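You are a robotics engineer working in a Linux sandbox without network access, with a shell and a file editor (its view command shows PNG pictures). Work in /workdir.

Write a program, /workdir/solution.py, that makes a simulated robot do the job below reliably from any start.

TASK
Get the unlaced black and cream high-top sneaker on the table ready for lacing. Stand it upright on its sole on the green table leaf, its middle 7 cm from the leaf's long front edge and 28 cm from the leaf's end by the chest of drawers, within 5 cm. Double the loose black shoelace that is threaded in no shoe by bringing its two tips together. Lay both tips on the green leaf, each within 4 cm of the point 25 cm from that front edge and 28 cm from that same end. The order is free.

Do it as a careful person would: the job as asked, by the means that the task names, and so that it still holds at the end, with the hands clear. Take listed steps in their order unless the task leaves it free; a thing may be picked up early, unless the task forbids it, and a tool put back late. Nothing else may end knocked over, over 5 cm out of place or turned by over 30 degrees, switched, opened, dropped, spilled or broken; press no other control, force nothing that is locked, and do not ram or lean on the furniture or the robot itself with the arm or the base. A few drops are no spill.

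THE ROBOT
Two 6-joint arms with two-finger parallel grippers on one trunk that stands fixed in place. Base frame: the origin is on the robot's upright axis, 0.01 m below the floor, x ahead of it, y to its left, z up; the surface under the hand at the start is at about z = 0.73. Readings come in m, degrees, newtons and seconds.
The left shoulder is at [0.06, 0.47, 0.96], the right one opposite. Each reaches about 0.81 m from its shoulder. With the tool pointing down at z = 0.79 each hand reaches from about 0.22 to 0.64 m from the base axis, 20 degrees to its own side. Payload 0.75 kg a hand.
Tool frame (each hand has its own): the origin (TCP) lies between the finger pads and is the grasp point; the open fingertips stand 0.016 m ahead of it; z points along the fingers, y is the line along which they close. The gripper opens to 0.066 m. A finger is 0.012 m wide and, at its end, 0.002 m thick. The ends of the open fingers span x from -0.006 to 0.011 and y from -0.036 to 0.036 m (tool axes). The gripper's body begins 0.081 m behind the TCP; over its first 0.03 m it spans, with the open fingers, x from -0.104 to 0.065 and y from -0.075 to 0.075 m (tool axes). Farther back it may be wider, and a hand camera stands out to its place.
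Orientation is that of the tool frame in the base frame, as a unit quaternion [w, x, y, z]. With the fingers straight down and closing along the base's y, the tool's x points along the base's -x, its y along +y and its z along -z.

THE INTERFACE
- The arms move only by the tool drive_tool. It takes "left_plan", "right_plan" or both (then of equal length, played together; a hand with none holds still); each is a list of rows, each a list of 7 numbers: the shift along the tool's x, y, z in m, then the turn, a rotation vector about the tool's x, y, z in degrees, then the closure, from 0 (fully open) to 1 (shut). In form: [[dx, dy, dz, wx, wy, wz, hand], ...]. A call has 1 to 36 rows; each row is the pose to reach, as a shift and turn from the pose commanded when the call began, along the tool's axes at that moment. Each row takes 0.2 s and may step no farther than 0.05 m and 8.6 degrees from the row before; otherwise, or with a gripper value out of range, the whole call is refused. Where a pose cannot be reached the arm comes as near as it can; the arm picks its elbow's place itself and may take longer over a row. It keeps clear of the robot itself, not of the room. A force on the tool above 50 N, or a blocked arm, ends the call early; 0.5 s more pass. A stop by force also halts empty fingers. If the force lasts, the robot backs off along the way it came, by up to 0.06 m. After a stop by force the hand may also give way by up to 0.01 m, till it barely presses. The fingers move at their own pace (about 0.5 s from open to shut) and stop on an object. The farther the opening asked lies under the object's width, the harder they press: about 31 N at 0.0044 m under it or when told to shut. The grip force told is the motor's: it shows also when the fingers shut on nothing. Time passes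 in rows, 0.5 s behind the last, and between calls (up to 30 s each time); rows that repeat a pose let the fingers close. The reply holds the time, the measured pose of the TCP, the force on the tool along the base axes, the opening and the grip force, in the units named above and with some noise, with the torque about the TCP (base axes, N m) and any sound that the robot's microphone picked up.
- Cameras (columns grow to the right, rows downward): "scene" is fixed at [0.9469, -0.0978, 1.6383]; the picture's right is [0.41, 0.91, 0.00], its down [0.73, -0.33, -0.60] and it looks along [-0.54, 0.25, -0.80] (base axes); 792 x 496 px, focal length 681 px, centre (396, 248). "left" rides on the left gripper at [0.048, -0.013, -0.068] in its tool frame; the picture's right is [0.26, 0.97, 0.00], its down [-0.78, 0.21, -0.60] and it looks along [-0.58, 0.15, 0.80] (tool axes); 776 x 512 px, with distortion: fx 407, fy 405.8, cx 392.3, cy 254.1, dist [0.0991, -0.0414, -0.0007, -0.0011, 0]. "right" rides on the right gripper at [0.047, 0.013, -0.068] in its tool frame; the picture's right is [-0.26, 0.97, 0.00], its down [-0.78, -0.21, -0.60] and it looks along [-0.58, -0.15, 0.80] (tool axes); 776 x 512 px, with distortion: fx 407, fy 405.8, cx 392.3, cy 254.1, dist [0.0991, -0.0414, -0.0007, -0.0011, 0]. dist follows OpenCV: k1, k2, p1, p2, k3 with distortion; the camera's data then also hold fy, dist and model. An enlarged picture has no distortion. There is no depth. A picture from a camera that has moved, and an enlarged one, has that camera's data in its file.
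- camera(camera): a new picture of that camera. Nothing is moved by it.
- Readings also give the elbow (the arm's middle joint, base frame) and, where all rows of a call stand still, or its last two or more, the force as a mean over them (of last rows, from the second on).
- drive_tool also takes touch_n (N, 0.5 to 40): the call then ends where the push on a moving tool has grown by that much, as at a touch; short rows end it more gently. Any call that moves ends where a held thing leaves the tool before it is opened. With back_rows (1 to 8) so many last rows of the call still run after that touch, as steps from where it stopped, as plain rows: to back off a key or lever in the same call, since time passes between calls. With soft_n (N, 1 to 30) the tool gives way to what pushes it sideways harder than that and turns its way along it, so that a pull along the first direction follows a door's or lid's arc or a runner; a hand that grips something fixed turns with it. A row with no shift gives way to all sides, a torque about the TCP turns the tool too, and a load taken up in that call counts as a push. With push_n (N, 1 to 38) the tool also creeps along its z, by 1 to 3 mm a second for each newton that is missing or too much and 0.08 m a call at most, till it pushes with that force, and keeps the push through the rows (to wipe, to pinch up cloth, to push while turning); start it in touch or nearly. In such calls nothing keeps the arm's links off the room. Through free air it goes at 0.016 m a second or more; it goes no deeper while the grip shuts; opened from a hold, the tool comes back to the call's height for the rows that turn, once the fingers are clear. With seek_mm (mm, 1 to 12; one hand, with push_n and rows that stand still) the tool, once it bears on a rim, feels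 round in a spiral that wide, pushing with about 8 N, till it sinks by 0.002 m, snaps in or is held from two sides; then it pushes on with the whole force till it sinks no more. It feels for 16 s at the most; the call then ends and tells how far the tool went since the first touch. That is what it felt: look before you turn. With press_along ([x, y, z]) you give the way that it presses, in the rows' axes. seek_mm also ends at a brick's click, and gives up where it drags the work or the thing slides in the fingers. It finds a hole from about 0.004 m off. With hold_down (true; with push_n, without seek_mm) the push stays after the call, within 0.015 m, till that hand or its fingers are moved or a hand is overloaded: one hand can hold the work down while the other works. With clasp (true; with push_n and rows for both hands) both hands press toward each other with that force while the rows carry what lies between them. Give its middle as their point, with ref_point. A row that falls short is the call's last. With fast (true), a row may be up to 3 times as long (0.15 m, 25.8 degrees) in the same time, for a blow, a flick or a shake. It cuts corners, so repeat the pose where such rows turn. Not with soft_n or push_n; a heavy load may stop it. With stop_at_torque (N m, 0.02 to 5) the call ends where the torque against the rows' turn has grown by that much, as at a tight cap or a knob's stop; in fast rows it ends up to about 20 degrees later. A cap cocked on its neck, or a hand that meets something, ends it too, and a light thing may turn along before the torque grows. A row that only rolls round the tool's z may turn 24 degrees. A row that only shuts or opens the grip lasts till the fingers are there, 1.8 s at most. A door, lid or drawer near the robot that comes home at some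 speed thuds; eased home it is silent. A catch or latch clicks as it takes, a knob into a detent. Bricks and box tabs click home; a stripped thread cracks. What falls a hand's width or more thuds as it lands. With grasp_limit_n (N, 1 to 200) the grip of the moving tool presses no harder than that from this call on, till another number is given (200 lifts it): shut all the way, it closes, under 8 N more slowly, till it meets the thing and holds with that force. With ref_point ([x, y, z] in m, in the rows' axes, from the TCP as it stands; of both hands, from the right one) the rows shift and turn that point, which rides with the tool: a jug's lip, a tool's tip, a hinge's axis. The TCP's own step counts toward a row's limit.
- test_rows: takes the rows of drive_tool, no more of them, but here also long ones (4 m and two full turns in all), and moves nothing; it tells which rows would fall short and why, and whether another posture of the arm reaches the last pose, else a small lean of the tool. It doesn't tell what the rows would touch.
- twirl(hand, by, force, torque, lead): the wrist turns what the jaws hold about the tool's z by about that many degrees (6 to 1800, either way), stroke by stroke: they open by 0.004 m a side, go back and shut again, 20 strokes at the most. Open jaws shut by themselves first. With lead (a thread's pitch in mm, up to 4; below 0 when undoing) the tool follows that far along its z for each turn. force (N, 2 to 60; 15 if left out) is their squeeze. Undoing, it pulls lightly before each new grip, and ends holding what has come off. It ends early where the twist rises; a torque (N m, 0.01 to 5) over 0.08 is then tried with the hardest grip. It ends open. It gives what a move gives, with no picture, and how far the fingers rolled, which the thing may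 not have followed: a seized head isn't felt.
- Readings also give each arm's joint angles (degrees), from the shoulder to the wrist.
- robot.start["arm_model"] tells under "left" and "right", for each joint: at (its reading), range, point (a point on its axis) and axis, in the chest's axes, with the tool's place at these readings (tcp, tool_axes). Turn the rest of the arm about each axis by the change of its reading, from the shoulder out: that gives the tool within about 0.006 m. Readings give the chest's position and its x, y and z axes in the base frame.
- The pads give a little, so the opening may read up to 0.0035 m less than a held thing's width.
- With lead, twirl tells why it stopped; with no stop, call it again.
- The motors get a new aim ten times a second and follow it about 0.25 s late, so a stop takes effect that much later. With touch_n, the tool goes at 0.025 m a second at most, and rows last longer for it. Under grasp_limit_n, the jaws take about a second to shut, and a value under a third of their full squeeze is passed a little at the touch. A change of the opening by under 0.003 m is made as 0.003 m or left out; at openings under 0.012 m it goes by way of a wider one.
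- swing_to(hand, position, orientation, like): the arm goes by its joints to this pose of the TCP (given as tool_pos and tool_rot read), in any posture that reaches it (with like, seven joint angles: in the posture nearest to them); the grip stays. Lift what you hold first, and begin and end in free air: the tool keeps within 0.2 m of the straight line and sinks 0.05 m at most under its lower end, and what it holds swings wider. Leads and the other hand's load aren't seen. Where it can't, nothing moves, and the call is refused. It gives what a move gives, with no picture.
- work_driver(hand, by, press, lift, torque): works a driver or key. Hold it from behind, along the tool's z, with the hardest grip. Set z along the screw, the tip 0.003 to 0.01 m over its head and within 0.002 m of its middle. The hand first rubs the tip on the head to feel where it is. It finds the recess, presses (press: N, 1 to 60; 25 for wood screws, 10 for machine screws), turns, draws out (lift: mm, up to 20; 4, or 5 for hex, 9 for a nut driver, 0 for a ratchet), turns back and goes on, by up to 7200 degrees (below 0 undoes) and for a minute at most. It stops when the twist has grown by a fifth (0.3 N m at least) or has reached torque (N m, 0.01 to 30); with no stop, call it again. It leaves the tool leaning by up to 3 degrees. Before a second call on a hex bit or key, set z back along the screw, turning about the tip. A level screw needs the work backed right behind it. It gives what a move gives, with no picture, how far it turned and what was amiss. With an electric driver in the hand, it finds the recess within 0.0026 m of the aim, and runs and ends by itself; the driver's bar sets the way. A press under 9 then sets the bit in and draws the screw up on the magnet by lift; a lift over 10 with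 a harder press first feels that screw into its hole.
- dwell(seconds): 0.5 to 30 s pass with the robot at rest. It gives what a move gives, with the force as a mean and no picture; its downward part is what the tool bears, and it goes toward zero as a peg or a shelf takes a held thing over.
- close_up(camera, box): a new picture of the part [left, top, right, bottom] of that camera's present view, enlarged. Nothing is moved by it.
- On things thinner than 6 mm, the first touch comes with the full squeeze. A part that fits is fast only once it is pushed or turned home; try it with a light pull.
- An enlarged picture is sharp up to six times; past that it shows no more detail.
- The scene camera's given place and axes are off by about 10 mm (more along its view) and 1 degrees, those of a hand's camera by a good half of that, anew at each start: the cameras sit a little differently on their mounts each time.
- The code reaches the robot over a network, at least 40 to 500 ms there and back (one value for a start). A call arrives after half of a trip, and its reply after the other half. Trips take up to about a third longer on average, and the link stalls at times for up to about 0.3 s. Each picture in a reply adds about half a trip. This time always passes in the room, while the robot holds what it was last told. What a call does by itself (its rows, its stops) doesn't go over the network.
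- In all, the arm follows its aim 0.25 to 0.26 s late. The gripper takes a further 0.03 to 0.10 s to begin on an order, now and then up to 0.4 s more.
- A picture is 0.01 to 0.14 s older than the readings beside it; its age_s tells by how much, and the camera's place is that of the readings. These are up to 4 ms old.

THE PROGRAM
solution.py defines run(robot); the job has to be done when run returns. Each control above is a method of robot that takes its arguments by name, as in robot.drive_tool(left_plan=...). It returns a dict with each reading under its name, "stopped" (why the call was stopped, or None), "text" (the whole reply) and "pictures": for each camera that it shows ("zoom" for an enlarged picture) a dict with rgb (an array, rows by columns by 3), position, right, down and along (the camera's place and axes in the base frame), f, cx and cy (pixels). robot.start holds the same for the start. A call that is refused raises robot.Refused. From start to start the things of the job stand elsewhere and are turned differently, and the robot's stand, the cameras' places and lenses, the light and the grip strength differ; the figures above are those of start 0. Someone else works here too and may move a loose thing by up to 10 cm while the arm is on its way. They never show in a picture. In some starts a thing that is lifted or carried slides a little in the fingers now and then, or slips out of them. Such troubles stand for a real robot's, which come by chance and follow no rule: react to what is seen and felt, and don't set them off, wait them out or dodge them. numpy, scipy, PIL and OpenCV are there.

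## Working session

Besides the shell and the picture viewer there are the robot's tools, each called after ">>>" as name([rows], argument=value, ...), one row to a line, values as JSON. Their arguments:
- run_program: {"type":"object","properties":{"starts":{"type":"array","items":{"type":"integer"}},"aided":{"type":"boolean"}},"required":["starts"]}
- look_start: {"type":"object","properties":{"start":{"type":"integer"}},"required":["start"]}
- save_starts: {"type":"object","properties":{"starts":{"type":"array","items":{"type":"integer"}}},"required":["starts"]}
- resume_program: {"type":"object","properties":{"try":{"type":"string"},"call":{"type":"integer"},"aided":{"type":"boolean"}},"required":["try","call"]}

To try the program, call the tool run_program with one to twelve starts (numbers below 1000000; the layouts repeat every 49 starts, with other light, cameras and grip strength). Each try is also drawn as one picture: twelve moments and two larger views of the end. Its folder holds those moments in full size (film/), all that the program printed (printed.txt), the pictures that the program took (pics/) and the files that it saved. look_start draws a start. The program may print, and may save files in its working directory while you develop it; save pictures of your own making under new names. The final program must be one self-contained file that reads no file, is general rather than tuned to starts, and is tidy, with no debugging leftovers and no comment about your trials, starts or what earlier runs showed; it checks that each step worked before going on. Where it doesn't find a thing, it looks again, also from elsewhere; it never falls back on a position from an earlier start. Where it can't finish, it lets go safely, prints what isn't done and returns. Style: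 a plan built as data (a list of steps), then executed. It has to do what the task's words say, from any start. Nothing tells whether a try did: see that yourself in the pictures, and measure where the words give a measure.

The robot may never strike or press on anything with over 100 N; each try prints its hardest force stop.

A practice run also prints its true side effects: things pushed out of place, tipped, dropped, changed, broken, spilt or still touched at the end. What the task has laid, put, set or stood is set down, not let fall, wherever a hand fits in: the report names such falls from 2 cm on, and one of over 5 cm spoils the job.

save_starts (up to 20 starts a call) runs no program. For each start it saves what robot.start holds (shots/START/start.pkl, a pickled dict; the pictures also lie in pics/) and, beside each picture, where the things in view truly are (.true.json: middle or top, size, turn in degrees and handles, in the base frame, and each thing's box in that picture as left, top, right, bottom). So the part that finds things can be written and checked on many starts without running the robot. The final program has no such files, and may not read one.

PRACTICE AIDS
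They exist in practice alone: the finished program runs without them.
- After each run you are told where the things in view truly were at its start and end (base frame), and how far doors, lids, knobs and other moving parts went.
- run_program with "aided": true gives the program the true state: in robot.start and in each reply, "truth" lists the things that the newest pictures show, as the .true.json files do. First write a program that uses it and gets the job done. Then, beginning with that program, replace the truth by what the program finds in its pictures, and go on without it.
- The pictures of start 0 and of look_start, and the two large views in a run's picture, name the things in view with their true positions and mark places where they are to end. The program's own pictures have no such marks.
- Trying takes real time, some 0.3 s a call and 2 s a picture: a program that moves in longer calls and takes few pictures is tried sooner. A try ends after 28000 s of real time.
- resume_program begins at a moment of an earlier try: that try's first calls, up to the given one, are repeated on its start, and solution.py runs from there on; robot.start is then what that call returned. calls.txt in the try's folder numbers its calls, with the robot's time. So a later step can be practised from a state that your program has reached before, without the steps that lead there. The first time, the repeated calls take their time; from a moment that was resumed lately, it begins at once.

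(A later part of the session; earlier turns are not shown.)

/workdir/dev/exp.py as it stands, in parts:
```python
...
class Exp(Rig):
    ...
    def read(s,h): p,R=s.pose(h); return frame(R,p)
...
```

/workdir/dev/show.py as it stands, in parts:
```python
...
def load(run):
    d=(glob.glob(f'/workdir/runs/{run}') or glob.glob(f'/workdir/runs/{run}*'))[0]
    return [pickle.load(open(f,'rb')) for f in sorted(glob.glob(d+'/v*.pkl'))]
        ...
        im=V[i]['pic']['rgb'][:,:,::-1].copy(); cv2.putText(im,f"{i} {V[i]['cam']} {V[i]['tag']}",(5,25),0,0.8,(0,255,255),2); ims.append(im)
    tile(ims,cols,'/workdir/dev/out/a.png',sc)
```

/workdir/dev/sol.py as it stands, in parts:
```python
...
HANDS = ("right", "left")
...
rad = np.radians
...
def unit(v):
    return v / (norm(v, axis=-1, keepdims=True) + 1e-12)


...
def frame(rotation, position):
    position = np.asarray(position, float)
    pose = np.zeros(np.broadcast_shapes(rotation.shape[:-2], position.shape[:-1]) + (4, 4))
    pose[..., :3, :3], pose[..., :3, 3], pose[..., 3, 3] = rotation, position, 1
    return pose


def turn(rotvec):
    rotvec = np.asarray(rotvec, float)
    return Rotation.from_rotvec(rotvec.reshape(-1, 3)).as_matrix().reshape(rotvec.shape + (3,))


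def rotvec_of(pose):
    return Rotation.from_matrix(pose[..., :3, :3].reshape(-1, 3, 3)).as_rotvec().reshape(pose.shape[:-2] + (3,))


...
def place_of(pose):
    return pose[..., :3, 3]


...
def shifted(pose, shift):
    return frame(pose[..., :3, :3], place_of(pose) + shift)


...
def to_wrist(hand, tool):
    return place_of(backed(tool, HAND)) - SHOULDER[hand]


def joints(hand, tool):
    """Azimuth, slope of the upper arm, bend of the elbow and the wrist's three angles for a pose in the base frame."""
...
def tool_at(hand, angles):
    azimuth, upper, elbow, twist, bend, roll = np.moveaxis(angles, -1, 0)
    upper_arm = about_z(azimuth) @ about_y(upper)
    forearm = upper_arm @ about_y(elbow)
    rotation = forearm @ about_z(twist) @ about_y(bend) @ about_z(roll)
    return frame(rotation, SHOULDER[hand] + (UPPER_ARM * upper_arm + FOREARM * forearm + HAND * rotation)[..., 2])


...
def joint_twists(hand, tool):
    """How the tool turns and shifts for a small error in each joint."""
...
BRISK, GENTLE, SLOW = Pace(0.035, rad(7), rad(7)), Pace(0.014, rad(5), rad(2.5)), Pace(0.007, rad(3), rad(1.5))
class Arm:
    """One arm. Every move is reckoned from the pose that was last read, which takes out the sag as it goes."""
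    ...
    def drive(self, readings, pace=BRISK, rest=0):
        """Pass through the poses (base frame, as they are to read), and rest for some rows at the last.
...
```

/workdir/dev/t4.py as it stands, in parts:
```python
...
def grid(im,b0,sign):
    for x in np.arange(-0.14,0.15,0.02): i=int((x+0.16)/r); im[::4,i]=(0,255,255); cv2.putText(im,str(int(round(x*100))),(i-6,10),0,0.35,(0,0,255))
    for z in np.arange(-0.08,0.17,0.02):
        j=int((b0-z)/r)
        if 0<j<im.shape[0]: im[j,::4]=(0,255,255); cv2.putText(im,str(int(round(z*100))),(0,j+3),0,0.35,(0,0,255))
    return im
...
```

```bash
cd /workdir/dev; cat c2.py; cat > c5.py <<'E'
import sys,pickle
from sol import *
np.set_printoptions(precision=1,suppress=True,linewidth=200)
def pose(r,h):
    w,x,y,z=r[h+'_tool_rot']; return frame(Rotation.from_quat([x,y,z,w]).as_matrix(),r[h+'_tool_pos'])
def torques(r,h):
    return joint_twists(h,pose(r,h))@np.r_[r[h+'_wrist_torque'],r[h+'_force']]
def track(run,h):
    log=pickle.load(open(f'/workdir/runs/{run}/log.pkl','rb')); C=pose(log[0][2],h); out=[]
    for i,(n,kw,r) in enumerate(log):
        if n=='drive_tool' and h+'_plan' in kw:
            row=np.array(kw[h+'_plan'][-1]); C=C@frame(turn(rad(row[3:6])),row[:3])
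            if r['stopped']: break
            out.append((i,joints(h,pose(r,h)),joints(h,C),torques(r,h),np.array(r[h+'_force']),r))
    return out
if __name__=='__main__':
    for run in sys.argv[1:]:
        for h in HANDS:
            o=track(run,h); lag=np.degrees(np.array([c-q for i,q,c,t,F,r in o])); T=np.array([t for i,q,c,t,F,r in o]); el=np.degrees([q[2] for i,q,*_ in o])
            for name,m in (('bent',el>55),('far',el<=55)):
                if m.sum()<5: continue
                print(run,h,name,m.sum(),' '.join(f"k{np.polyfit(lag[m,j],-T[m,j],1)[0]:.2f} b{np.polyfit(lag[m,j],-T[m,j],1)[1]:.1f} r{np.corrcoef(lag[m,j],-T[m,j])[0,1]:.2f} |" for j in (0,1,2,4)))
E
python3 c5.py 014_start0 014_start28 015_start28 015_start1
```

```text
import sys,pickle,numpy as np
from wrap import *
np.set_printoptions(precision=1,suppress=True,linewidth=220)
def pose(r,h):
    w,x,y,z=r[h+'_tool_rot']; return frame(Rotation.from_quat([x,y,z,w]).as_matrix(),r[h+'_tool_pos'])
def table(run):
    log=pickle.load(open(f'/workdir/runs/{run}/log.pkl','rb')); C={h:pose(log[0][2],h) for h in HANDS}; out=[]; Q={h:joints(h,C[h]) for h in HANDS}
    for i,(name,kw,r) in enumerate(log):
        if name!='drive_tool': continue
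        h=[k for k in kw if k.endswith('_plan')][0][:-5]; rows=np.array(kw[h+'_plan']); T=pose(r,h)
        path=C[h]@frame(turn(rad(rows[:,3:6])),rows[:,:3]); qc0=joints(h,C[h])
        C[h]=T if r['stopped'] else path[-1]
        q=joints(h,T); qc=joints(h,C[h]); W=np.r_[r[h+'_wrist_torque'],r[h+'_force']]
        tau=joint_twists(h,T)@W
        out.append(dict(i=i,h=h,q=q,qc=qc,qc0=qc0,q0=Q[h],path=joints(h,path),tau=tau,F=np.array(r[h+'_force']),stop=bool(r['stopped']),T=T,C=C[h],c=rows[-1,6],o=r[h+'_opening'],text=r.get('text'))); Q[h]=q
    return out
def rel(q): return np.degrees(np.r_[q[:2],q[2]-q[1],q[3:]])
if __name__=='__main__':
    for d in table(sys.argv[1]):
        if int(sys.argv[2])<=d['i']<=int(sys.argv[3]):
            print(d['i'],d['h'][0],'elb %.0f'%rel(d['q'])[2],'dcmd',rel(d['qc']-d['qc0']),'lag',rel(d['qc']-d['q']),'tau',d['tau'],'|F| %.0f'%norm(d['F']),'STOP'*d['stop'])
014_start0 right bent 11 k-0.09 b-0.2 r-0.09 | k-0.78 b-0.3 r-0.66 | k7.80 b2.6 r0.88 | k8.39 b0.5 r0.61 |
014_start0 right far 25 k1.24 b0.1 r0.51 | k0.41 b0.8 r0.23 | k3.98 b-0.6 r0.47 | k0.78 b0.6 r0.12 |
014_start0 left bent 55 k0.98 b-0.1 r0.41 | k1.38 b-0.2 r0.61 | k6.62 b0.2 r0.77 | k0.38 b-0.1 r0.06 |
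014_start0 left far 10 k1.94 b0.2 r0.64 | k1.14 b-1.8 r0.71 | k1.41 b-4.0 r0.14 | k1.87 b-2.7 r0.35 |
014_start28 right far 14 k3.63 b0.8 r0.35 | k0.53 b-1.9 r0.17 | k0.97 b-4.2 r0.23 | k-1.46 b-4.1 r-0.26 |
014_start28 left bent 46 k0.17 b-0.0 r0.21 | k-0.12 b-0.8 r-0.13 | k-0.22 b-1.1 r-0.09 | k1.08 b-0.2 r0.45 |
014_start28 left far 10 k0.94 b0.2 r0.72 | k0.91 b4.2 r0.44 | k0.87 b-6.6 r0.48 | k-0.72 b-3.3 r-0.39 |
015_start28 right far 14 k0.75 b0.1 r0.15 | k1.41 b-0.8 r0.49 | k6.24 b-2.7 r0.72 | k-2.02 b-2.7 r-0.18 |
015_start28 left bent 73 k0.13 b0.2 r0.11 | k0.54 b1.0 r0.30 | k0.40 b-2.3 r0.09 | k1.72 b0.7 r0.51 |
015_start28 left far 50 k1.95 b0.9 r0.75 | k1.59 b5.2 r0.58 | k1.30 b-8.7 r0.36 | k-0.04 b-2.1 r-0.01 |
015_start1 right bent 6 k-0.76 b0.1 r-0.74 | k-2.44 b0.0 r-0.93 | k9.96 b1.8 r0.86 | k-0.84 b-1.8 r-0.09 |
015_start1 right far 10 k-4.45 b0.8 r-0.77 | k0.98 b-3.5 r0.95 | k1.70 b-6.6 r0.70 | k-1.62 b-5.9 r-0.18 |
015_start1 left bent 25 k0.21 b0.3 r0.34 | k-0.13 b-0.7 r-0.21 | k-1.64 b-0.2 r-0.32 | k2.19 b-2.0 r0.62 |
```

```bash
cd /workdir/dev; cat > e1.py <<'E'
import sys; sys.path.insert(0,'/workdir/dev')
from sol import *
from c5 import torques
np.set_printoptions(precision=1,suppress=True,linewidth=200)
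class J:
    def __init__(s,robot,h,lag=(1.2,0.3)):
        s.r=robot; s.h=h; s.out=open('exp.txt','w'); s.T0=s.pose(robot.start); s.q=joints(h,s.T0)+rad([0,lag[0],lag[1],0,0,0]); s.c=1.0; s.show('start',robot.start)
    def pose(s,r):
        w,x,y,z=r[s.h+'_tool_rot']; return frame(Rotation.from_quat([x,y,z,w]).as_matrix(),r[s.h+'_tool_pos'])
    def move(s,*segs,**kw):
        qs=[s.q]
        for ds,de,n,*more in segs:
            da,dw=(more+[0,0])[:2]
            b=qs[-1]; qs+=[b+rad([da,ds,de,0,dw,0])*(k+1)/n for k in range(n)]
        steps=inv(tool_at(s.h,s.q))@tool_at(s.h,np.array(qs[1:]))
        r=s.r.drive_tool(**{s.h+'_plan':[[*map(float,row),s.c] for row in np.c_[place_of(steps),np.degrees(rotvec_of(steps))]]},**kw)
        s.q=joints(s.h,s.pose(r)) if r['stopped'] else qs[-1]; s.show(segs[0],r); return r
    def show(s,tag,r):
        T=s.pose(r); q=joints(s.h,T); F=np.array(r[s.h+'_force']); o=unit(to_wrist(s.h,T)*[1,1,0]); t=-torques(r,s.h)
        print(tag,'q',np.degrees(q[[1,2,4]]),'lag',np.degrees(s.q-q)[[1,2,4]],'tau',t[[1,2,4]],f"dz {1000*(T[2,3]-s.T0[2,3]):.0f} dr {1000*(place_of(T)-place_of(s.T0))@o:.0f} Fr {F@o:.0f} Fz {F[2]:.0f} o {r[s.h+'_opening']*1000:.1f}",(r.get('stopped') or '')[:18],file=s.out,flush=True)
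E
cat > ../solution.py <<'E'
import sys; sys.path.insert(0,'/workdir/dev')
from e1 import *
def run(robot):
    j=J(robot,'right')
    for _ in range(8): j.move((-0.4,-1,3))
    robot.camera(camera='scene')
    for _ in range(5): j.move((-0.7,-0.3,3))
    robot.camera(camera='scene')
    for _ in range(3): j.move((0.7,0,2))
    for _ in range(5): j.move((0,1,3))
E
```

```text
(no output)
```

>>> resume_program(try="015_start28", call=28, aided=true)

```text
start 28: the program ran to its end; ended at 95 s after 23 calls; force stops 1, the hardest at 50 N; side effects: hightop is still touched; high-top sneaker was let fall 4 cm into its place; picture: runs/017_start28/film.png
truly, at the start (base frame, m): high-top sneaker middle [0.561, -0.023, 0.796], turned 108.0 degrees; table front leaf top [0.294, 0.339, 0.72], turned -85.0 degrees; lace tip middle [0.406, 0.227, 0.722], turned -43.0 degrees; lace tip middle [0.497, -0.179, 0.722], turned 11.0 degrees; left-foot high-top tongue middle [0.559, -0.019, 0.809], turned to -0.6 degrees (shut -14.0, open 5.0); shoelace middle [0.63, 0.147, 0.729]; tin lid middle [0.729, -0.002, 0.726], turned -85.0 degrees; tin lid middle [0.766, -0.136, 0.735], turned -105.0 degrees; shoe wax tin middle [0.766, -0.136, 0.729], turned -105.0 degrees
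truly, at the end (base frame, m): high-top sneaker middle [0.628, -0.015, 0.797], turned 97.0 degrees; table front leaf top [0.294, 0.339, 0.72], turned -85.0 degrees; lace tip middle [0.406, 0.227, 0.722], turned -43.0 degrees; lace tip middle [0.508, -0.122, 0.722], turned -31.0 degrees; left-foot high-top tongue middle [0.628, -0.013, 0.806], turned to -4.0 degrees (shut -14.0, open 5.0); tin lid middle [0.766, -0.136, 0.735], turned -105.0 degrees; shoe wax tin middle [0.766, -0.136, 0.729], turned -105.0 degrees; tin lid middle [0.729, -0.002, 0.726], turned -85.0 degrees; shoe wax tin middle [0.725, 0.081, 0.729], turned -75.0 degrees; brush pot middle [0.873, -0.04, 0.767], turned -85.0 degrees; shoelace middle [0.662, 0.171, 0.728]; measuring jug middle [0.934, 0.101, 0.793], turned 65.0 degrees; small spray bottle middle [1.014, -0.102, 0.833], turned -65.0 degrees
truly, parts that move: left-foot high-top tongue turns from -14 (shut) to 5 (open) degrees: -0.6 at the start, -4 to -0.6 on the way, -4 at the end
```

```bash
cd /workdir; cat $(ls -d runs/*/ | tail -1)exp.txt
```

```text
start q [70.6 25.4 70.1] lag [1.2 0.3 0. ] tau [2.7 1.9 0.4] dz 0 dr 0 Fr 5 Fz 4 o 31.0 
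(-0.4, -1, 3) q [70.9 24.5 70.4] lag [ 0.5  0.2 -0.3] tau [1.6 1.4 0.6] dz 1 dr 2 Fr 6 Fz 2 o 30.4 
(-0.4, -1, 3) q [70.9 23.7 70.2] lag [ 0.1 -0.  -0.1] tau [-0.   1.6  1.7] dz 6 dr 5 Fr 12 Fz -1 o 26.9 
(-0.4, -1, 3) q [70.6 22.4 70.5] lag [-0.1  0.3 -0.3] tau [-6.5 -7.7 -5.6] dz 17 dr 10 Fr -28 Fz -6 o 25.2 
(-0.4, -1, 3) q [70.8 22.  70.3] lag [-0.6 -0.3 -0.1] tau [-2.3  0.2  1.4] dz 19 dr 12 Fr 12 Fz -4 o 25.2 
(-0.4, -1, 3) q [70.8 20.8 70.2] lag [-1.  -0.1 -0.1] tau [-0.7  2.7  3.7] dz 26 dr 16 Fr 24 Fz -4 o 25.1 
(-0.4, -1, 3) q [70.5 20.1 70.1] lag [-1.1 -0.5  0.1] tau [-6.1 -4.2 -1.8] dz 34 dr 19 Fr -4 Fz -8 o 25.1 
(-0.4, -1, 3) q [70.6 17.7 70.8] lag [-1.6  1.  -0.6] tau [-1.6  2.3  3.9] dz 48 dr 24 Fr 26 Fz -4 o 25.1 
(-0.4, -1, 3) q [70.5 17.7 70.6] lag [-1.9 -0.  -0.4] tau [-5.2 -2.1  0.3] dz 50 dr 25 Fr 8 Fz -8 o 25.1 
(-0.7, -0.3, 3) q [70.4 17.5 70.3] lag [-2.5 -0.2 -0.1] tau [-8.4 -4.6 -0.7] dz 51 dr 27 Fr 1 Fz -13 o 25.1 
(-0.7, -0.3, 3) q [70.4 19.  69.2] lag [0. 0. 0.] tau [-0.6 -0.1  0.2] dz 44 dr 26 Fr 1 Fz -1 o 25.0 stopped in row 3 (
(-0.7, -0.3, 3) q [70.3 16.4 70.7] lag [-0.6  2.4 -1.6] tau [-3.5 -5.3 -4.8] dz 60 dr 29 Fr -27 Fz -4 o 0.0 
(-0.7, -0.3, 3) q [70.6 16.8 70.4] lag [-1.7  1.6 -1.3] tau [-2.3 -0.9  0.3] dz 54 dr 28 Fr 2 Fz -4 o 0.0 
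(-0.7, -0.3, 3) q [70.1 17.4 69.8] lag [-1.8  0.7 -0.7] tau [-4.5 -2.6 -0.4] dz 57 dr 29 Fr -1 Fz -7 o 0.0 
(0.7, 0, 2) q [69.9 17.3 69.7] lag [-0.9  0.8 -0.5] tau [1.1 2.7 2.9] dz 60 dr 30 Fr 17 Fz 1 o 0.0 
(0.7, 0, 2) q [69.6 18.2 69.1] lag [ 0.  -0.1  0. ] tau [-3.3 -3.6 -2.6] dz 58 dr 29 Fr -14 Fz -4 o 0.0 
(0.7, 0, 2) q [69.8 17.5 69.6] lag [ 0.6  0.6 -0.4] tau [3.8 3.8 2.5] dz 60 dr 30 Fr 14 Fz 5 o 0.0 
(0, 1, 3) q [69.9 18.6 69.5] lag [ 0.5  0.5 -0.4] tau [2.9 3.6 2.8] dz 52 dr 26 Fr 16 Fz 3 o 0.0 
(0, 1, 3) q [70.  18.8 70.1] lag [ 0.4  1.4 -1. ] tau [-3.1 -5.8 -5.5] dz 49 dr 24 Fr -31 Fz -2 o 0.0 
(0, 1, 3) q [69.6 21.  68.8] lag [0.8 0.2 0.3] tau [7.9 8.3 5.5] dz 41 dr 22 Fr 29 Fz 9 o 0.0 
(0, 1, 3) q [69.1 21.9 68.4] lag [1.3 0.2 0.8] tau [9.3 9.6 6.3] dz 41 dr 21 Fr 32 Fz 11 o 0.0 
(0, 1, 3) q [68.8 22.2 69. ] lag [1.6 1.  0.2] tau [ 2.6 -0.1 -1.5] dz 41 dr 18 Fr -12 Fz 5 o 0.0 
```

```bash
cd /workdir/dev; cat > c6.py <<'E'
from c5 import *
import glob
import matplotlib; matplotlib.use('Agg'); import matplotlib.pyplot as plt
D=[]
for f in sorted(sum([glob.glob(f'/workdir/runs/{p}*/log.pkl') for p in sys.argv[1:]],[])):
    log=pickle.load(open(f,'rb')); Q={h:joints(h,pose(log[0][2],h)) for h in HANDS}
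    for n,kw,r in log:
        if n!='drive_tool': continue
        for h in HANDS:
            if h+'_plan' not in kw: continue
            T=pose(r,h); q=joints(h,T); F=np.array(r[h+'_force']); o=unit(to_wrist(h,T)*[1,1,0]); d=np.degrees(q-Q[h]); Q[h]=q
            D.append((np.degrees(q[2]),d[1],d[2],F@o,F[2],norm(F),kw[h+'_plan'][-1][6]==1 and r[h+'_opening']>0.005,bool(r['stopped']),np.degrees(q[4]),norm(r[h+'_wrist_torque'])))
D=np.array(D,float); fig,ax=plt.subplots(1,3,figsize=(15,5))
for a,k,n in zip(ax,(3,4,5),('Fr','Fz','F')):
    for m,c in ((D[:,6]==0,'0.6'),(D[:,6]==1,'r')): a.plot(D[m,0],D[m,k],'.',color=c)
    m=D[:,7]==1; a.plot(D[m,0],D[m,k],'bx'); a.set_title(n); a.grid(); a.set_xlim(10,110)
plt.tight_layout(); plt.savefig('out/a.png',dpi=80)
E
python3 c6.py 011 012 014 015
```

```text
Traceback (most recent call last):
  File "/workdir/dev/c6.py", line 3, in <module>
    import matplotlib; matplotlib.use('Agg'); import matplotlib.pyplot as plt
    ^^^^^^^^^^^^^^^^^
ModuleNotFoundError: No module named 'matplotlib'
```

View /workdir/dev/out/a.png

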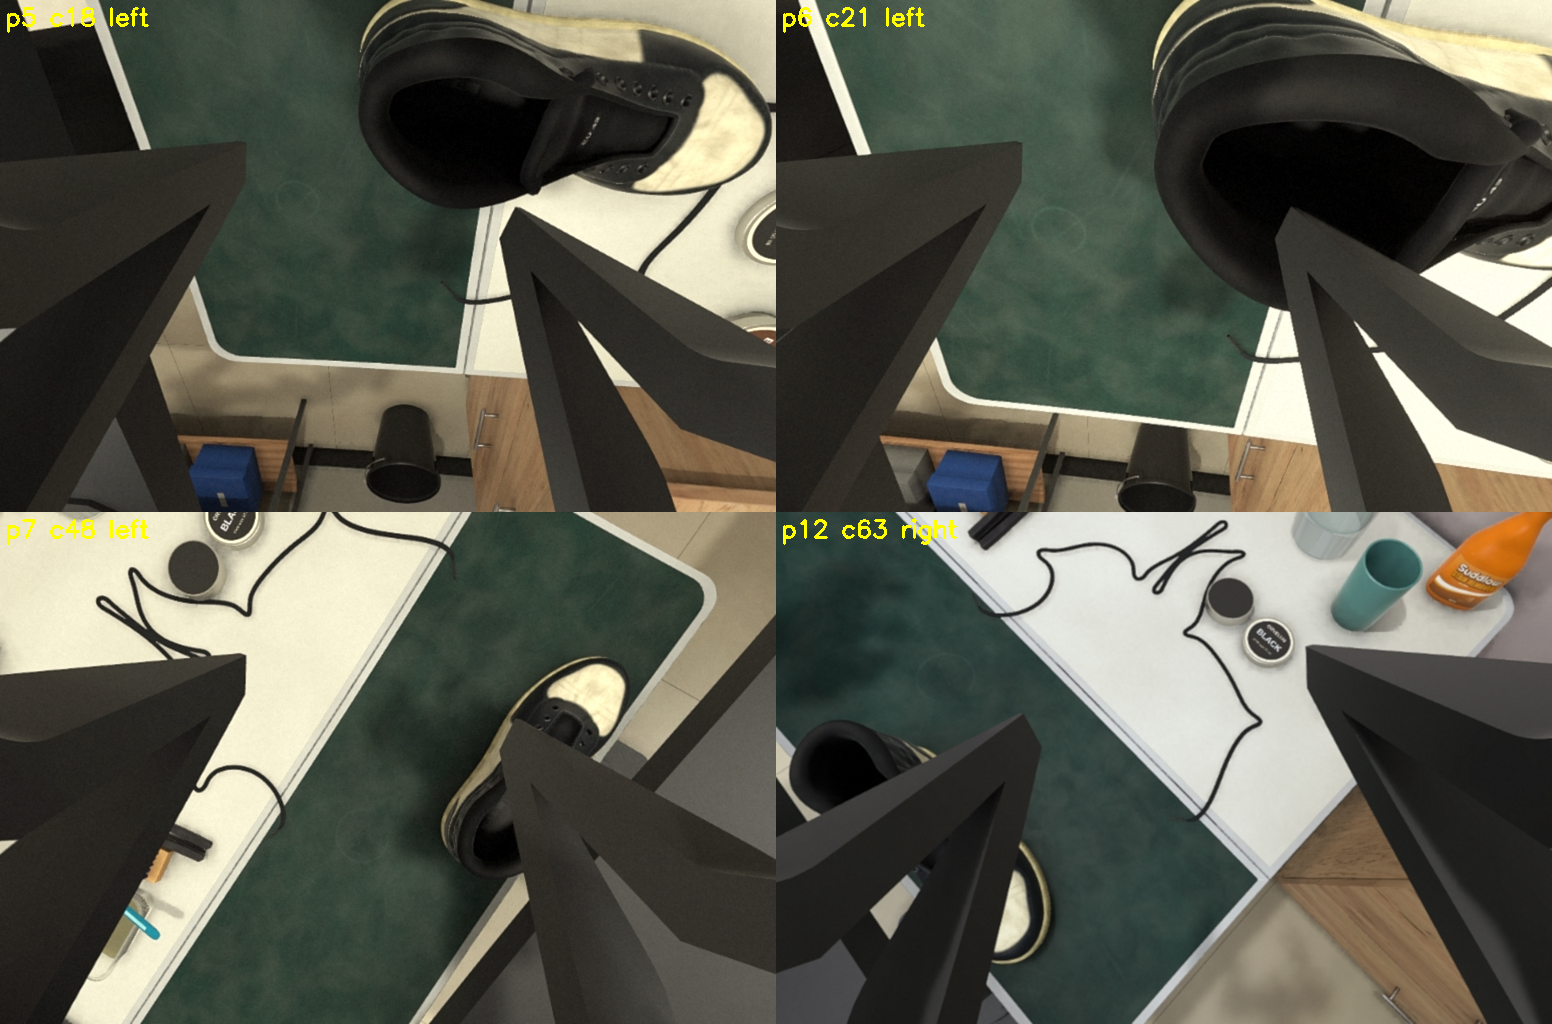

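```bash
cd /workdir/dev; python3 - <<'E'
import re
s=open('c6.py').read()
s=s.replace("import matplotlib; matplotlib.use('Agg'); import matplotlib.pyplot as plt\n","")
s=s[:s.index("D=np.array(D,float)")]+'''D=np.array(D,float)
for lo in range(10,90,10):
    m=(D[:,0]>=lo)&(D[:,0]<lo+10)
    for nm,k in (('free',m&(D[:,6]==0)),('shoe',m&(D[:,6]==1))):
        if k.sum(): print(lo,nm,k.sum(),'Fr',np.percentile(D[k,3],[0,10,50,90,100]).round(),'Fz',np.percentile(D[k,4],[0,10,90,100]).round(),'F',np.percentile(D[k,5],[50,90,100]).round(),'stops',D[k,7].sum())
'''
open('c6.py','w').write(s)
E
python3 c6.py 011 012 014 015; grep -h carry ../runs/015_start28/moves.txt | tail -32
```

```text
10 free 11 Fr [-38. -38. -28.  10.  16.] Fz [-4.  0.  6.  6.] F [28. 38. 38.] stops 0.0
10 shoe 22 Fr [-42. -37.  -4.  26.  40.] Fz [-20. -10.  21.  27.] F [29. 41. 46.] stops 4.0
20 free 118 Fr [-38. -35.  -8.  14.  41.] Fz [-10.  -8.   6.  12.] F [17. 36. 41.] stops 0.0
20 shoe 61 Fr [-45. -38.   7.  24.  46.] Fz [-21. -14.  19.  30.] F [23. 39. 49.] stops 11.0
30 free 227 Fr [-36. -31.  -5.  33.  39.] Fz [-13.  -8.   7.  25.] F [25. 35. 39.] stops 0.0
30 shoe 60 Fr [-32. -26.  -1.  23.  39.] Fz [-18. -12.  19.  35.] F [21. 31. 41.] stops 8.0
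40 free 160 Fr [-30. -27. -11.  27.  32.] Fz [-18. -11.  10.  18.] F [24. 30. 34.] stops 0.0
40 shoe 14 Fr [-28. -20.  -0.  32.  34.] Fz [-15.  -8.  12.  15.] F [21. 33. 35.] stops 1.0
50 free 91 Fr [-27. -24. -17.  22.  27.] Fz [-11.  -9.  10.  12.] F [22. 26. 28.] stops 0.0
50 shoe 2 Fr [30. 30. 31. 31. 31.] Fz [-7. -7. -7. -7.] F [32. 32. 32.] stops 0.0
60 free 192 Fr [-23. -18. -14.  19.  25.] Fz [-13.  -9.   9.  30.] F [17. 22. 30.] stops 0.0
60 shoe 8 Fr [-8. -7.  2. 25. 26.] Fz [-14. -13.   6.  10.] F [14. 26. 27.] stops 0.0
70 free 175 Fr [-23. -15.   6.  18.  22.] Fz [-13. -11.  11.  19.] F [18. 21. 30.] stops 0.0
70 shoe 12 Fr [ 3.  6. 23. 24. 24.] Fz [-14. -13.  -6.  11.] F [24. 25. 25.] stops 0.0
80 free 68 Fr [-19. -16.   3.  17.  20.] Fz [-9. -9. 10. 17.] F [15. 18. 26.] stops 0.0
80 shoe 28 Fr [-16.  -0.   3.  21.  24.] Fz [-9. -8. 12. 24.] F [17. 23. 27.] stops 1.0
229 l err [ 1. -1.  4.] F 17 z 39 elb 88 o1.9 carry
230 l err [ 0.  1. -0.] F 19 z 35 elb 85 o1.9 carry
231 l err [-1.  0.  0.] F 20 z 35 elb 79 o1.9 carry
232 l err [ 0.  2. -1.] F 21 z 34 elb 71 o1.9 carry
233 l err [ 1. -1. -2.] F 22 z 32 elb 63 o1.9 carry
234 l err [-0.  1. -2.] F 25 z 32 elb 55 o1.9 carry
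235 l err [ 1. -0. -0.] F 31 z 34 elb 41 o1.9 carry
293 l err [ -6.   4. -16.] F 9 z 18 elb 70 o1.8 carry
294 l err [-3.  1. -3.] F 21 z 31 elb 71 o1.8 carry
295 l err [-1. -0.  0.] F 10 z 34 elb 69 o1.8 carry
296 l err [ 1. -0.  2.] F 16 z 36 elb 68 o1.8 carry
297 l err [ 1. -1.  2.] F 24 z 36 elb 64 o1.8 carry
298 l err [-1. -1.  1.] F 25 z 35 elb 59 o1.8 carry
299 l err [ 0. -0. -1.] F 26 z 33 elb 55 o1.8 carry
300 l err [-1. -1. -0.] F 27 z 34 elb 51 o1.8 carry
301 l err [ 0.  1. -1.] F 28 z 33 elb 47 o1.8 carry
324 l err [ -1.   0. -11.] F 13 z 24 elb 43 o1.9 carry
325 l err [ 1. -1.  2.] F 20 z 37 elb 43 o1.9 carry
326 l err [-1. -0.  0.] F 13 z 35 elb 43 o1.9 carry
327 l err [-1.  1.  1.] F 18 z 35 elb 43 o1.9 carry
328 l err [ 2. -1.  4.] F 18 z 39 elb 42 o1.9 carry
329 l err [-2.  2. -5.] F 7 z 29 elb 43 o1.9 carry
330 l err [-1.  2. -6.] F 7 z 28 elb 43 o1.9 carry
331 l err [ 1. -2.  4.] F 10 z 38 elb 43 o1.9 carry
332 l err [ 1. -1.  4.] F 11 z 38 elb 42 o1.9 carry
386 r err [ -1.  -0. -11.] F 15 z 142 elb 71 o17.6 carry
387 r err [-1. -0. -1.] F 14 z 151 elb 70 o17.6 carry
388 r err [-1. -1. -1.] F 24 z 153 elb 76 o17.6 carry
389 r err [ 0. -2.  0.] F 24 z 154 elb 77 o17.6 carry
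390 r err [0. 0. 1.] F 23 z 155 elb 79 o17.6 carry
391 r err [ 4. -2.  1.] F 25 z 155 elb 82 o17.5 carry
392 r err [ 9. -2.  1.] F 27 z 155 elb 84 o17.5 carry
```

```bash
cd /workdir/dev; cat > c7.py <<'E'
from c5 import *
import glob
for f in sorted(sum([glob.glob(f'/workdir/runs/{p}*/log.pkl') for p in sys.argv[1:]],[])):
    log=pickle.load(open(f,'rb')); Q={h:joints(h,pose(log[0][2],h)) for h in HANDS}; F0={}
    for i,(n,kw,r) in enumerate(log):
        if n!='drive_tool': continue
        for h in HANDS:
            if h+'_plan' not in kw: continue
            T=pose(r,h); q=joints(h,T); row=np.array(kw[h+'_plan'][-1]); want=joints(h,tool_at(h,Q[h])@frame(turn(rad(row[3:6])),row[:3]))
            if r['stopped']: print(f.split('/')[-2],i,h[0],'from',np.degrees(Q[h][1:3]),'want',np.degrees(want-Q[h])[:3],'got',np.degrees(q-Q[h])[:3],'rows',len(kw[h+'_plan']),r['stopped'][8:17],f"o {r[h+'_opening']*1000:.0f} c {row[6]:.1f}",r['stopped'][-75:-25] if i%7==0 else '')
            Q[h]=q
E
python3 c7.py 011 012 014 015
```

```text
014_start1 29 r from [61.6 44.8] want [ 6.3 -8.1 10.5] got [ 1.8 -2.1  3.8] rows 6 in row 4  o 15 c 1.0 
014_start1 63 r from [74.3 13.4] want [  3.5 -13.2  24.3] got [ 0.6 -1.8  7.4] rows 4 in row 3  o 12 c 1.0 adings are from after the stop); the commanded pos
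014_start1 98 r from [68.3 26.8] want [  2.9 -10.7  17.4] got [ 0.2 -0.7  2.7] rows 4 in row 2  o 15 c 1.0 adings are from after the stop); the commanded pos
014_start1 133 r from [69.8 23.9] want [  4.  -10.7  17.4] got [ 0.  -0.2  1.5] rows 5 in row 2  o 14 c 1.0 adings are from after the stop); the commanded pos
014_start1 193 r from [66.8 29. ] want [ 3.7 -9.4 15.5] got [ 0.2 -0.1  2.9] rows 4 in row 2  o 16 c 1.0 
014_start1 227 r from [67.9 27.4] want [ 0.  -1.8  1.1] got [0. 0. 1.] rows 2 in row 2  o 13 c 1.0 
014_start1 261 r from [66.4 28.7] want [ 0.1 -1.7  0.4] got [ 0.  -0.2  0.3] rows 3 in row 3  o 20 c 1.0 
014_start28 30 r from [71.4 18. ] want [  3.6 -14.5  27.3] got [ 0.5 -2.3  7.1] rows 5 in row 3  o 25 c 1.0 
014_start28 119 r from [64.7 29.7] want [  3.2 -10.7  20. ] got [ 0.1 -0.5  2.3] rows 4 in row 2  o 20 c 1.0 adings are from after the stop); the commanded pos
014_start28 154 r from [64.8 31. ] want [  3.6 -11.8  20.6] got [ 0.4 -0.3  1.3] rows 4 in row 2  o 22 c 1.0 adings are from after the stop); the commanded pos
014_start28 191 r from [64.7 31.8] want [  2.2 -11.   17.8] got [-0.1 -0.6  2.6] rows 4 in row 2  o 23 c 1.0 
014_start28 225 r from [61.2 38.2] want [-0.1 -1.8  0.7] got [0.  0.1 0.1] rows 3 in row 3  o 25 c 1.0 
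015_start1 28 r from [78.5 12.9] want [ 0.6 -2.8 -0.3] got [ 0.5 -0.7  1.2] rows 7 in row 4  o 14 c 1.0 adings are from after the stop); the commanded pos
015_start1 58 r from [76.6 17.5] want [-0.  -5.3 -1.6] got [ 0.1  0.5 -1.3] rows 6 in row 6  o 17 c 1.0 
015_start1 88 r from [76.6 17.3] want [ 0.  -5.3 -1.6] got [-0.1 -1.   1.4] rows 6 in row 6  o 17 c 1.0 
015_start1 118 r from [76.6 17.7] want [ 0.  -5.4 -1.6] got [-0.  -0.4  0.3] rows 6 in row 6  o 18 c 1.0 
015_start1 149 r from [74.4 21. ] want [ 0.4 -2.9 -0.3] got [ 0.1 -0.2  0.3] rows 6 in row 4  o 17 c 1.0 
015_start1 179 r from [73.4 23.6] want [ 0.  -5.5 -1.2] got [ 0.1  0.1 -0.6] rows 6 in row 6  o 18 c 1.0 
015_start1 210 r from [72.7 24. ] want [ 0.1 -2.7 -0.2] got [-0.  -0.2  0.5] rows 5 in row 3  o 18 c 1.0 adings are from after the stop); the commanded pos
015_start1 242 r from [73.9 21.5] want [-0.2 -2.  -2.4] got [ 0.   0.1 -1. ] rows 6 in row 6  o 17 c 1.0 
015_start28 30 r from [69.4 25. ] want [ 0.1 -1.8 -0.4] got [-0.1  0.1 -1. ] rows 4 in row 4  o 27 c 1.0 
015_start28 63 r from [64.  35.2] want [-0.  -2.3 -0.3] got [-0.  -0.7  0.2] rows 4 in row 4  o 21 c 1.0 adings are from after the stop); the commanded pos
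015_start28 100 r from [66.1 31.6] want [ 0.4 -2.4 -0.1] got [-0.   0.1 -0.4] rows 4 in row 3  o 26 c 1.0 
015_start28 135 r from [65.  35.1] want [-0.  -3.   1.1] got [-0.  -0.2  0.4] rows 5 in row 4  o 12 c 1.0 
015_start28 393 r from [33.8 83.7] want [ 2.  -1.4  2.6] got [ 0.5 -1.3  2.2] rows 3 in row 3  o 18 c 1.0 
```

```bash
cd /workdir/dev; python3 - <<'E'
import pickle
from c5 import *
for run,ids in (('015_start28',(30,63,100,135,393)),('014_start28',(225,)),('014_start1',(29,))):
    log=pickle.load(open(f'/workdir/runs/{run}/log.pkl','rb'))
    for i in ids:
        print(run,i,log[i][2]['stopped'][:330 if i in (63,393) else 110])
        for k in range(i-3,i+1):
            r=log[k][2]; T=pose(r,'right'); F=np.array(r['right_force']); o=unit(to_wrist('right',T)*[1,1,0]); print('   ',k,np.degrees(joints('right',T))[:3],f"Fr {F@o:.0f} Fz {F[2]:.0f} |F| {norm(F):.0f}",r['right_wrist_torque'],r['right_opening'])
E
```

```text
015_start28 30 stopped in row 4 (right hand): the force on the tool passed its limit at 50 N (the readings are from after the
    27 [35.  70.5 25.5] Fr 14 Fz 6 |F| 16 [-0.12, 0.57, -0.12] 0.0499
    28 [35.  70.5 25.5] Fr 4 Fz 6 |F| 7 [-0.33, 0.63, -0.1] 0.031
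    29 [35.  69.4 25. ] Fr 10 Fz -16 |F| 19 [-0.19, -0.43, 0.03] 0.0253
    30 [34.9 69.5 24. ] Fr -23 Fz -2 |F| 23 [0.27, -0.22, 0.05] 0.0269
015_start28 63 stopped in row 4 (right hand): the force on the tool passed its limit at 50 N (the readings are from after the stop); the commanded pose is now the measured one
    60 [34.  64.6 36. ] Fr -18 Fz 12 |F| 22 [0.83, 0.94, 0.09] 0.0492
    61 [34.3 64.8 35.7] Fr -14 Fz 12 |F| 18 [0.38, 0.85, -0.12] 0.0319
    62 [34.3 64.  35.2] Fr 2 Fz -13 |F| 13 [0.12, -0.17, 0.21] 0.0242
    63 [34.3 63.2 35.4] Fr -26 Fz -4 |F| 26 [0.36, -0.19, 0.01] 0.0208
015_start28 100 stopped in row 3 (right hand): the force on the tool passed its limit at 50 N (the readings are from after the
    97 [35.8 66.8 32.2] Fr -4 Fz 18 |F| 19 [0.6, 0.42, -0.03] 0.0301
    98 [36.1 66.2 32.6] Fr 0 Fz -11 |F| 11 [0.15, -0.27, 0.02] 0.0282
    99 [35.7 66.1 31.6] Fr 27 Fz -18 |F| 33 [-0.31, 0.19, 0.02] 0.0266
    100 [35.7 66.2 31.2] Fr -20 Fz -5 |F| 21 [-0.06, -0.12, 0.02] 0.0264
015_start28 135 stopped in row 4 (right hand): the force on the tool passed its limit at 50 N (the readings are from after the
    132 [36.7 65.1 36.1] Fr -16 Fz -2 |F| 16 [-0.28, 0.19, 0.09] 0.05
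    133 [36.6 65.1 36. ] Fr 1 Fz -0 |F| 1 [-0.49, 0.44, -0.04] 0.0118
    134 [36.6 65.  35.1] Fr 15 Fz -16 |F| 22 [0.1, -0.22, 0.04] 0.0116
    135 [36.6 64.8 35.5] Fr -19 Fz -3 |F| 19 [0.59, -0.42, 0.08] 0.0116
015_start28 393 stopped in row 3 (right hand): the arm was blocked; the commanded pose is now the measured one
    390 [55.3 36.6 79.3] Fr 22 Fz -8 |F| 23 [-0.79, 0.04, -0.13] 0.0176
    391 [55.9 34.9 82. ] Fr 23 Fz -8 |F| 24 [-0.81, -0.16, -0.63] 0.0175
    392 [56.3 33.8 83.7] Fr 24 Fz -8 |F| 27 [-0.83, -0.59, -1.52] 0.0175
    393 [56.8 32.5 85.9] Fr -16 Fz -4 |F| 17 [0.1, -0.37, -0.19] 0.0175
014_start28 225 stopped in row 3 (right hand): the force on the tool passed its limit at 50 N (the readings are from after the
    222 [36.1 61.2 42.1] Fr -4 Fz 7 |F| 8 [0.01, 0.26, 0.0] 0.0257
    223 [36.1 61.2 40.5] Fr -18 Fz -8 |F| 20 [-0.19, -0.23, 0.04] 0.0251
    224 [36.2 61.2 38.2] Fr -3 Fz -13 |F| 13 [-0.2, -0.21, 0.1] 0.0251
    225 [36.2 61.2 38.3] Fr -15 Fz -2 |F| 15 [0.32, -0.24, 0.04] 0.0253
014_start1 29 stopped in row 4 (right hand): the force on the tool passed its limit at 50 N (the readings are from after the
    26 [32.3 80.5  4. ] Fr -11 Fz -1 |F| 11 [-0.02, -0.74, 0.02] 0.0189
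    27 [32.2 81.3  1.2] Fr -5 Fz -1 |F| 5 [0.13, -0.66, 0.06] 0.0189
    28 [38.2 61.6 44.8] Fr 34 Fz -7 |F| 35 [-0.35, 0.73, -0.02] 0.0149
    29 [40.  59.5 48.7] Fr -28 Fz -2 |F| 28 [-0.53, 0.19, -0.15] 0.0146
```

```bash
cd /workdir/dev; cat > e2.py <<'E'
import sys; sys.path.insert(0,'/workdir/dev')
from sol import *
np.set_printoptions(precision=1,suppress=True,linewidth=200)
class E:
    def __init__(s,robot,h):
        a=s.a=Arm.__new__(Arm); a.robot=robot; a.hand=h; a.closure=1.0; a.lead=rad([0,1.2,0,0,0,0]); s.h=h; s.r=robot; s.out=open('exp.txt','w')
        note=a.note
        def n(r): s.last=r; note(r)
        a.note=n; n(robot.start); s.T0=a.reading; s.show('start',1)
    def show(s,tag,look=0):
        T=s.a.reading; r=s.last; F=np.array(r[s.h+'_force']); o=s.o=unit(to_wrist(s.h,T)*[1,1,0]); x=''
        if look:
            for t in s.r.camera(camera='scene')['truth']:
                if t['name']=='high-top sneaker': x=f"shoe {np.array(t['centre'])*1000} yaw {t['yaw']} tilt {t['tilt']} foot {t['foot_top_z'][0]}"
        print(tag,'q',np.degrees(joints(s.h,T)[1:3]),f"dz {1000*(T[2,3]-s.T0[2,3]):.0f} dr {1000*(place_of(T)-place_of(s.T0))@o:.0f} Fr {F@o:.0f} Fz {F[2]:.0f} F {norm(F):.0f} o {s.a.opening*1000:.1f}",x,file=s.out,flush=True)
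    def go(s,dr,dz,pace=SLOW,look=0):
        try: s.a.drive([shifted(s.T0,dr*s.o+[0,0,dz])],pace); s.show(f'{dr} {dz}',look)
        except Setback as e: s.show(f'{dr} {dz} STOP',look)
E
cat > ../solution.py <<'E'
import sys; sys.path.insert(0,'/workdir/dev')
from e2 import *
def run(robot):
    e=E(robot,'right')
    for dr in (4,9,16,25,40,60): e.go(-dr/1000,-0.005,look=dr in (25,60))
    for _ in range(3): e.go(-0.06,0.03,look=1)
    for dr in (80,100,120): e.go(-dr/1000,0.03,look=dr==120)
E
```

```text
(no output)
```

>>> resume_program(try="015_start28", call=28, aided=true)

```text
start 28: the program ran to its end; ended at 89 s after 19 calls; force stops 0; side effects: hightop is still touched; picture: runs/018_start28/film.png
truly, at the start (base frame, m): high-top sneaker middle [0.561, -0.023, 0.796], turned 108.0 degrees; table front leaf top [0.294, 0.339, 0.72], turned -85.0 degrees; lace tip middle [0.406, 0.227, 0.722], turned -43.0 degrees; lace tip middle [0.497, -0.179, 0.722], turned 11.0 degrees; left-foot high-top tongue middle [0.559, -0.019, 0.809], turned to -0.6 degrees (shut -14.0, open 5.0); shoelace middle [0.63, 0.147, 0.729]; tin lid middle [0.729, -0.002, 0.726], turned -85.0 degrees; tin lid middle [0.766, -0.136, 0.735], turned -105.0 degrees; shoe wax tin middle [0.766, -0.136, 0.729], turned -105.0 degrees
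truly, at the end (base frame, m): high-top sneaker middle [0.503, -0.077, 0.849], turned 95.0 degrees; table front leaf top [0.294, 0.339, 0.72], turned -85.0 degrees; lace tip middle [0.406, 0.227, 0.722], turned -43.0 degrees; lace tip middle [0.495, -0.167, 0.722], turned -15.0 degrees; left-foot high-top tongue middle [0.499, -0.076, 0.861], turned to -1.0 degrees (shut -14.0, open 5.0); tin lid middle [0.766, -0.136, 0.735], turned -105.0 degrees; shoe wax tin middle [0.766, -0.136, 0.729], turned -105.0 degrees; tin lid middle [0.729, -0.002, 0.726], turned -85.0 degrees; shoelace middle [0.618, 0.14, 0.743]; shoe wax tin middle [0.725, 0.081, 0.729], turned -75.0 degrees; brush pot middle [0.873, -0.04, 0.767], turned -85.0 degrees
truly, parts that move: left-foot high-top tongue turns from -14 (shut) to 5 (open) degrees: -0.6 at the start, -1 to -0.6 on the way, -1 at the end
```

>>> resume_program(try="015_start1", call=26, aided=true)

```text
start 1: the program ran to its end; ended at 85 s after 19 calls; force stops 0; side effects: hightop is still touched; picture: runs/019_start1/film.png
truly, at the start (base frame, m): high-top sneaker middle [0.56, -0.091, 0.792], turned 172.0 degrees; table front leaf top [0.407, 0.32, 0.717], turned -93.0 degrees; lace tip middle [0.468, 0.153, 0.718], turned -178.0 degrees; lace tip middle [0.43, -0.234, 0.718], turned 157.0 degrees; left-foot high-top tongue middle [0.556, -0.091, 0.805], turned to -0.6 degrees (shut -14.0, open 5.0); shoelace middle [0.694, 0.045, 0.718]; brass wire brush middle [0.691, 0.308, 0.721], turned 5.0 degrees; brass wire brush middle [0.689, 0.326, 0.73], turned 8.0 degrees; steel wire brush middle [0.692, 0.342, 0.721], turned 7.0 degrees; scrubbing brush middle [0.69, 0.369,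 0.734], turned 6.0 degrees
truly, at the end (base frame, m): high-top sneaker middle [0.472, -0.136, 0.825], turned 166.0 degrees; table front leaf top [0.407, 0.32, 0.717], turned -93.0 degrees; lace tip middle [0.468, 0.153, 0.718], turned -178.0 degrees; left-foot high-top tongue middle [0.468, -0.138, 0.837], turned to -1.2 degrees (shut -14.0, open 5.0); tin lid middle [0.79, -0.079, 0.722], turned -93.0 degrees; shoelace middle [0.695, 0.045, 0.718]; shoe wax tin middle [0.798, 0.004, 0.725], turned -83.0 degrees; brush pot middle [0.927, -0.137, 0.764], turned -93.0 degrees
truly, parts that move: left-foot high-top tongue turns from -14 (shut) to 5 (open) degrees: -0.6 at the start, -1.2 to -0.6 on the way, -1.2 at the end
```

```bash
cd /workdir; for d in $(ls -d runs/*/ | tail -2); do cat ${d}exp.txt; done
```

```text
start q [70.6 25.4] dz 0 dr 0 Fr 5 Fz 4 F 6 o 31.0 shoe [561. -26. 797.] yaw 107.0 tilt 1 foot 0.72
-0.004 -0.005 q [68.9 28.6] dz 1 dr -3 Fr 35 Fz -0 F 35 o 29.8 
-0.009 -0.005 q [66.4 33.4] dz 2 dr -7 Fr 31 Fz 2 F 31 o 29.4 
-0.016 -0.005 q [64.7 36.5] dz 3 dr -13 Fr 28 Fz 5 F 29 o 27.8 
-0.025 -0.005 q [61.8 42. ] dz 4 dr -23 Fr 25 Fz 9 F 27 o 25.0 shoe [558. -32. 805.] yaw 102.0 tilt 9 foot 0.717
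-0.04 -0.005 q [58.2 48.7] dz 4 dr -37 Fr 23 Fz 12 F 26 o 22.4 
-0.06 -0.005 q [53.8 57.4] dz 3 dr -57 Fr 18 Fz 18 F 26 o 18.8 shoe [556. -45. 821.] yaw 95.0 tilt 21 foot 0.711
-0.06 0.03 q [54.  56.3] dz 3 dr -68 Fr -15 Fz -4 F 15 o 18.6 shoe [539. -41. 819.] yaw 94.0 tilt 18 foot 0.712
-0.06 0.03 q [53.9 55.2] dz 9 dr -66 Fr 9 Fz -10 F 13 o 18.6 shoe [546. -46. 825.] yaw 94.0 tilt 18 foot 0.718
-0.06 0.03 q [52.6 55.4] dz 22 dr -62 Fr 30 Fz -9 F 31 o 18.6 shoe [552. -46. 839.] yaw 94.0 tilt 20 foot 0.73
-0.08 0.03 q [47.8 62.9] dz 29 dr -81 Fr 27 Fz -8 F 28 o 18.6 
-0.1 0.03 q [43.7 69.9] dz 31 dr -100 Fr 26 Fz -8 F 27 o 18.6 
-0.12 0.03 q [40.1 76.3] dz 30 dr -120 Fr 23 Fz -8 F 25 o 18.5 shoe [503. -77. 849.] yaw 95.0 tilt 21 foot 0.738
start q [78.  14.7] dz 0 dr 0 Fr -36 Fz 2 F 37 o 16.0 shoe [564. -81. 793.] yaw 168.0 tilt 1 foot 0.717
-0.004 -0.005 q [75.5 19.8] dz 0 dr -2 Fr 39 Fz -4 F 39 o 16.0 
-0.009 -0.005 q [72.7 25.1] dz 2 dr -8 Fr 27 Fz -3 F 27 o 15.5 
-0.016 -0.005 q [70.1 30.4] dz 1 dr -14 Fr 40 Fz 1 F 40 o 14.6 
-0.025 -0.005 q [67.1 36.3] dz 1 dr -23 Fr 38 Fz 3 F 38 o 14.0 shoe [548. -88. 798.] yaw 167.0 tilt 8 foot 0.715
-0.04 -0.005 q [63.2 44.1] dz 0 dr -39 Fr 35 Fz 5 F 36 o 13.3 
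-0.06 -0.005 q [58.5 53.3] dz -1 dr -58 Fr 32 Fz 5 F 33 o 13.1 shoe [518. -97. 801.] yaw 165.0 tilt 13 foot 0.713
-0.06 0.03 q [58.1 53. ] dz 0 dr -68 Fr -2 Fz -12 F 12 o 12.8 shoe [ 504. -103.  801.] yaw 167.0 tilt 9 foot 0.714
-0.06 0.03 q [57.1 51.5] dz 18 dr -63 Fr -0 Fz -15 F 15 o 12.8 shoe [ 515. -106.  818.] yaw 166.0 tilt 10 foot 0.732
-0.06 0.03 q [55.9 51.7] dz 31 dr -61 Fr 31 Fz -6 F 32 o 12.4 shoe [ 520. -102.  826.] yaw 165.0 tilt 13 foot 0.731
-0.08 0.03 q [51.5 60.2] dz 30 dr -80 Fr 31 Fz -9 F 32 o 12.1 
-0.1 0.03 q [47.8 67.2] dz 30 dr -100 Fr 28 Fz -11 F 30 o 12.1 
-0.12 0.03 q [44.3 73.4] dz 30 dr -119 Fr 26 Fz -10 F 28 o 12.1 shoe [ 472. -136.  825.] yaw 166.0 tilt 13 foot 0.73
```

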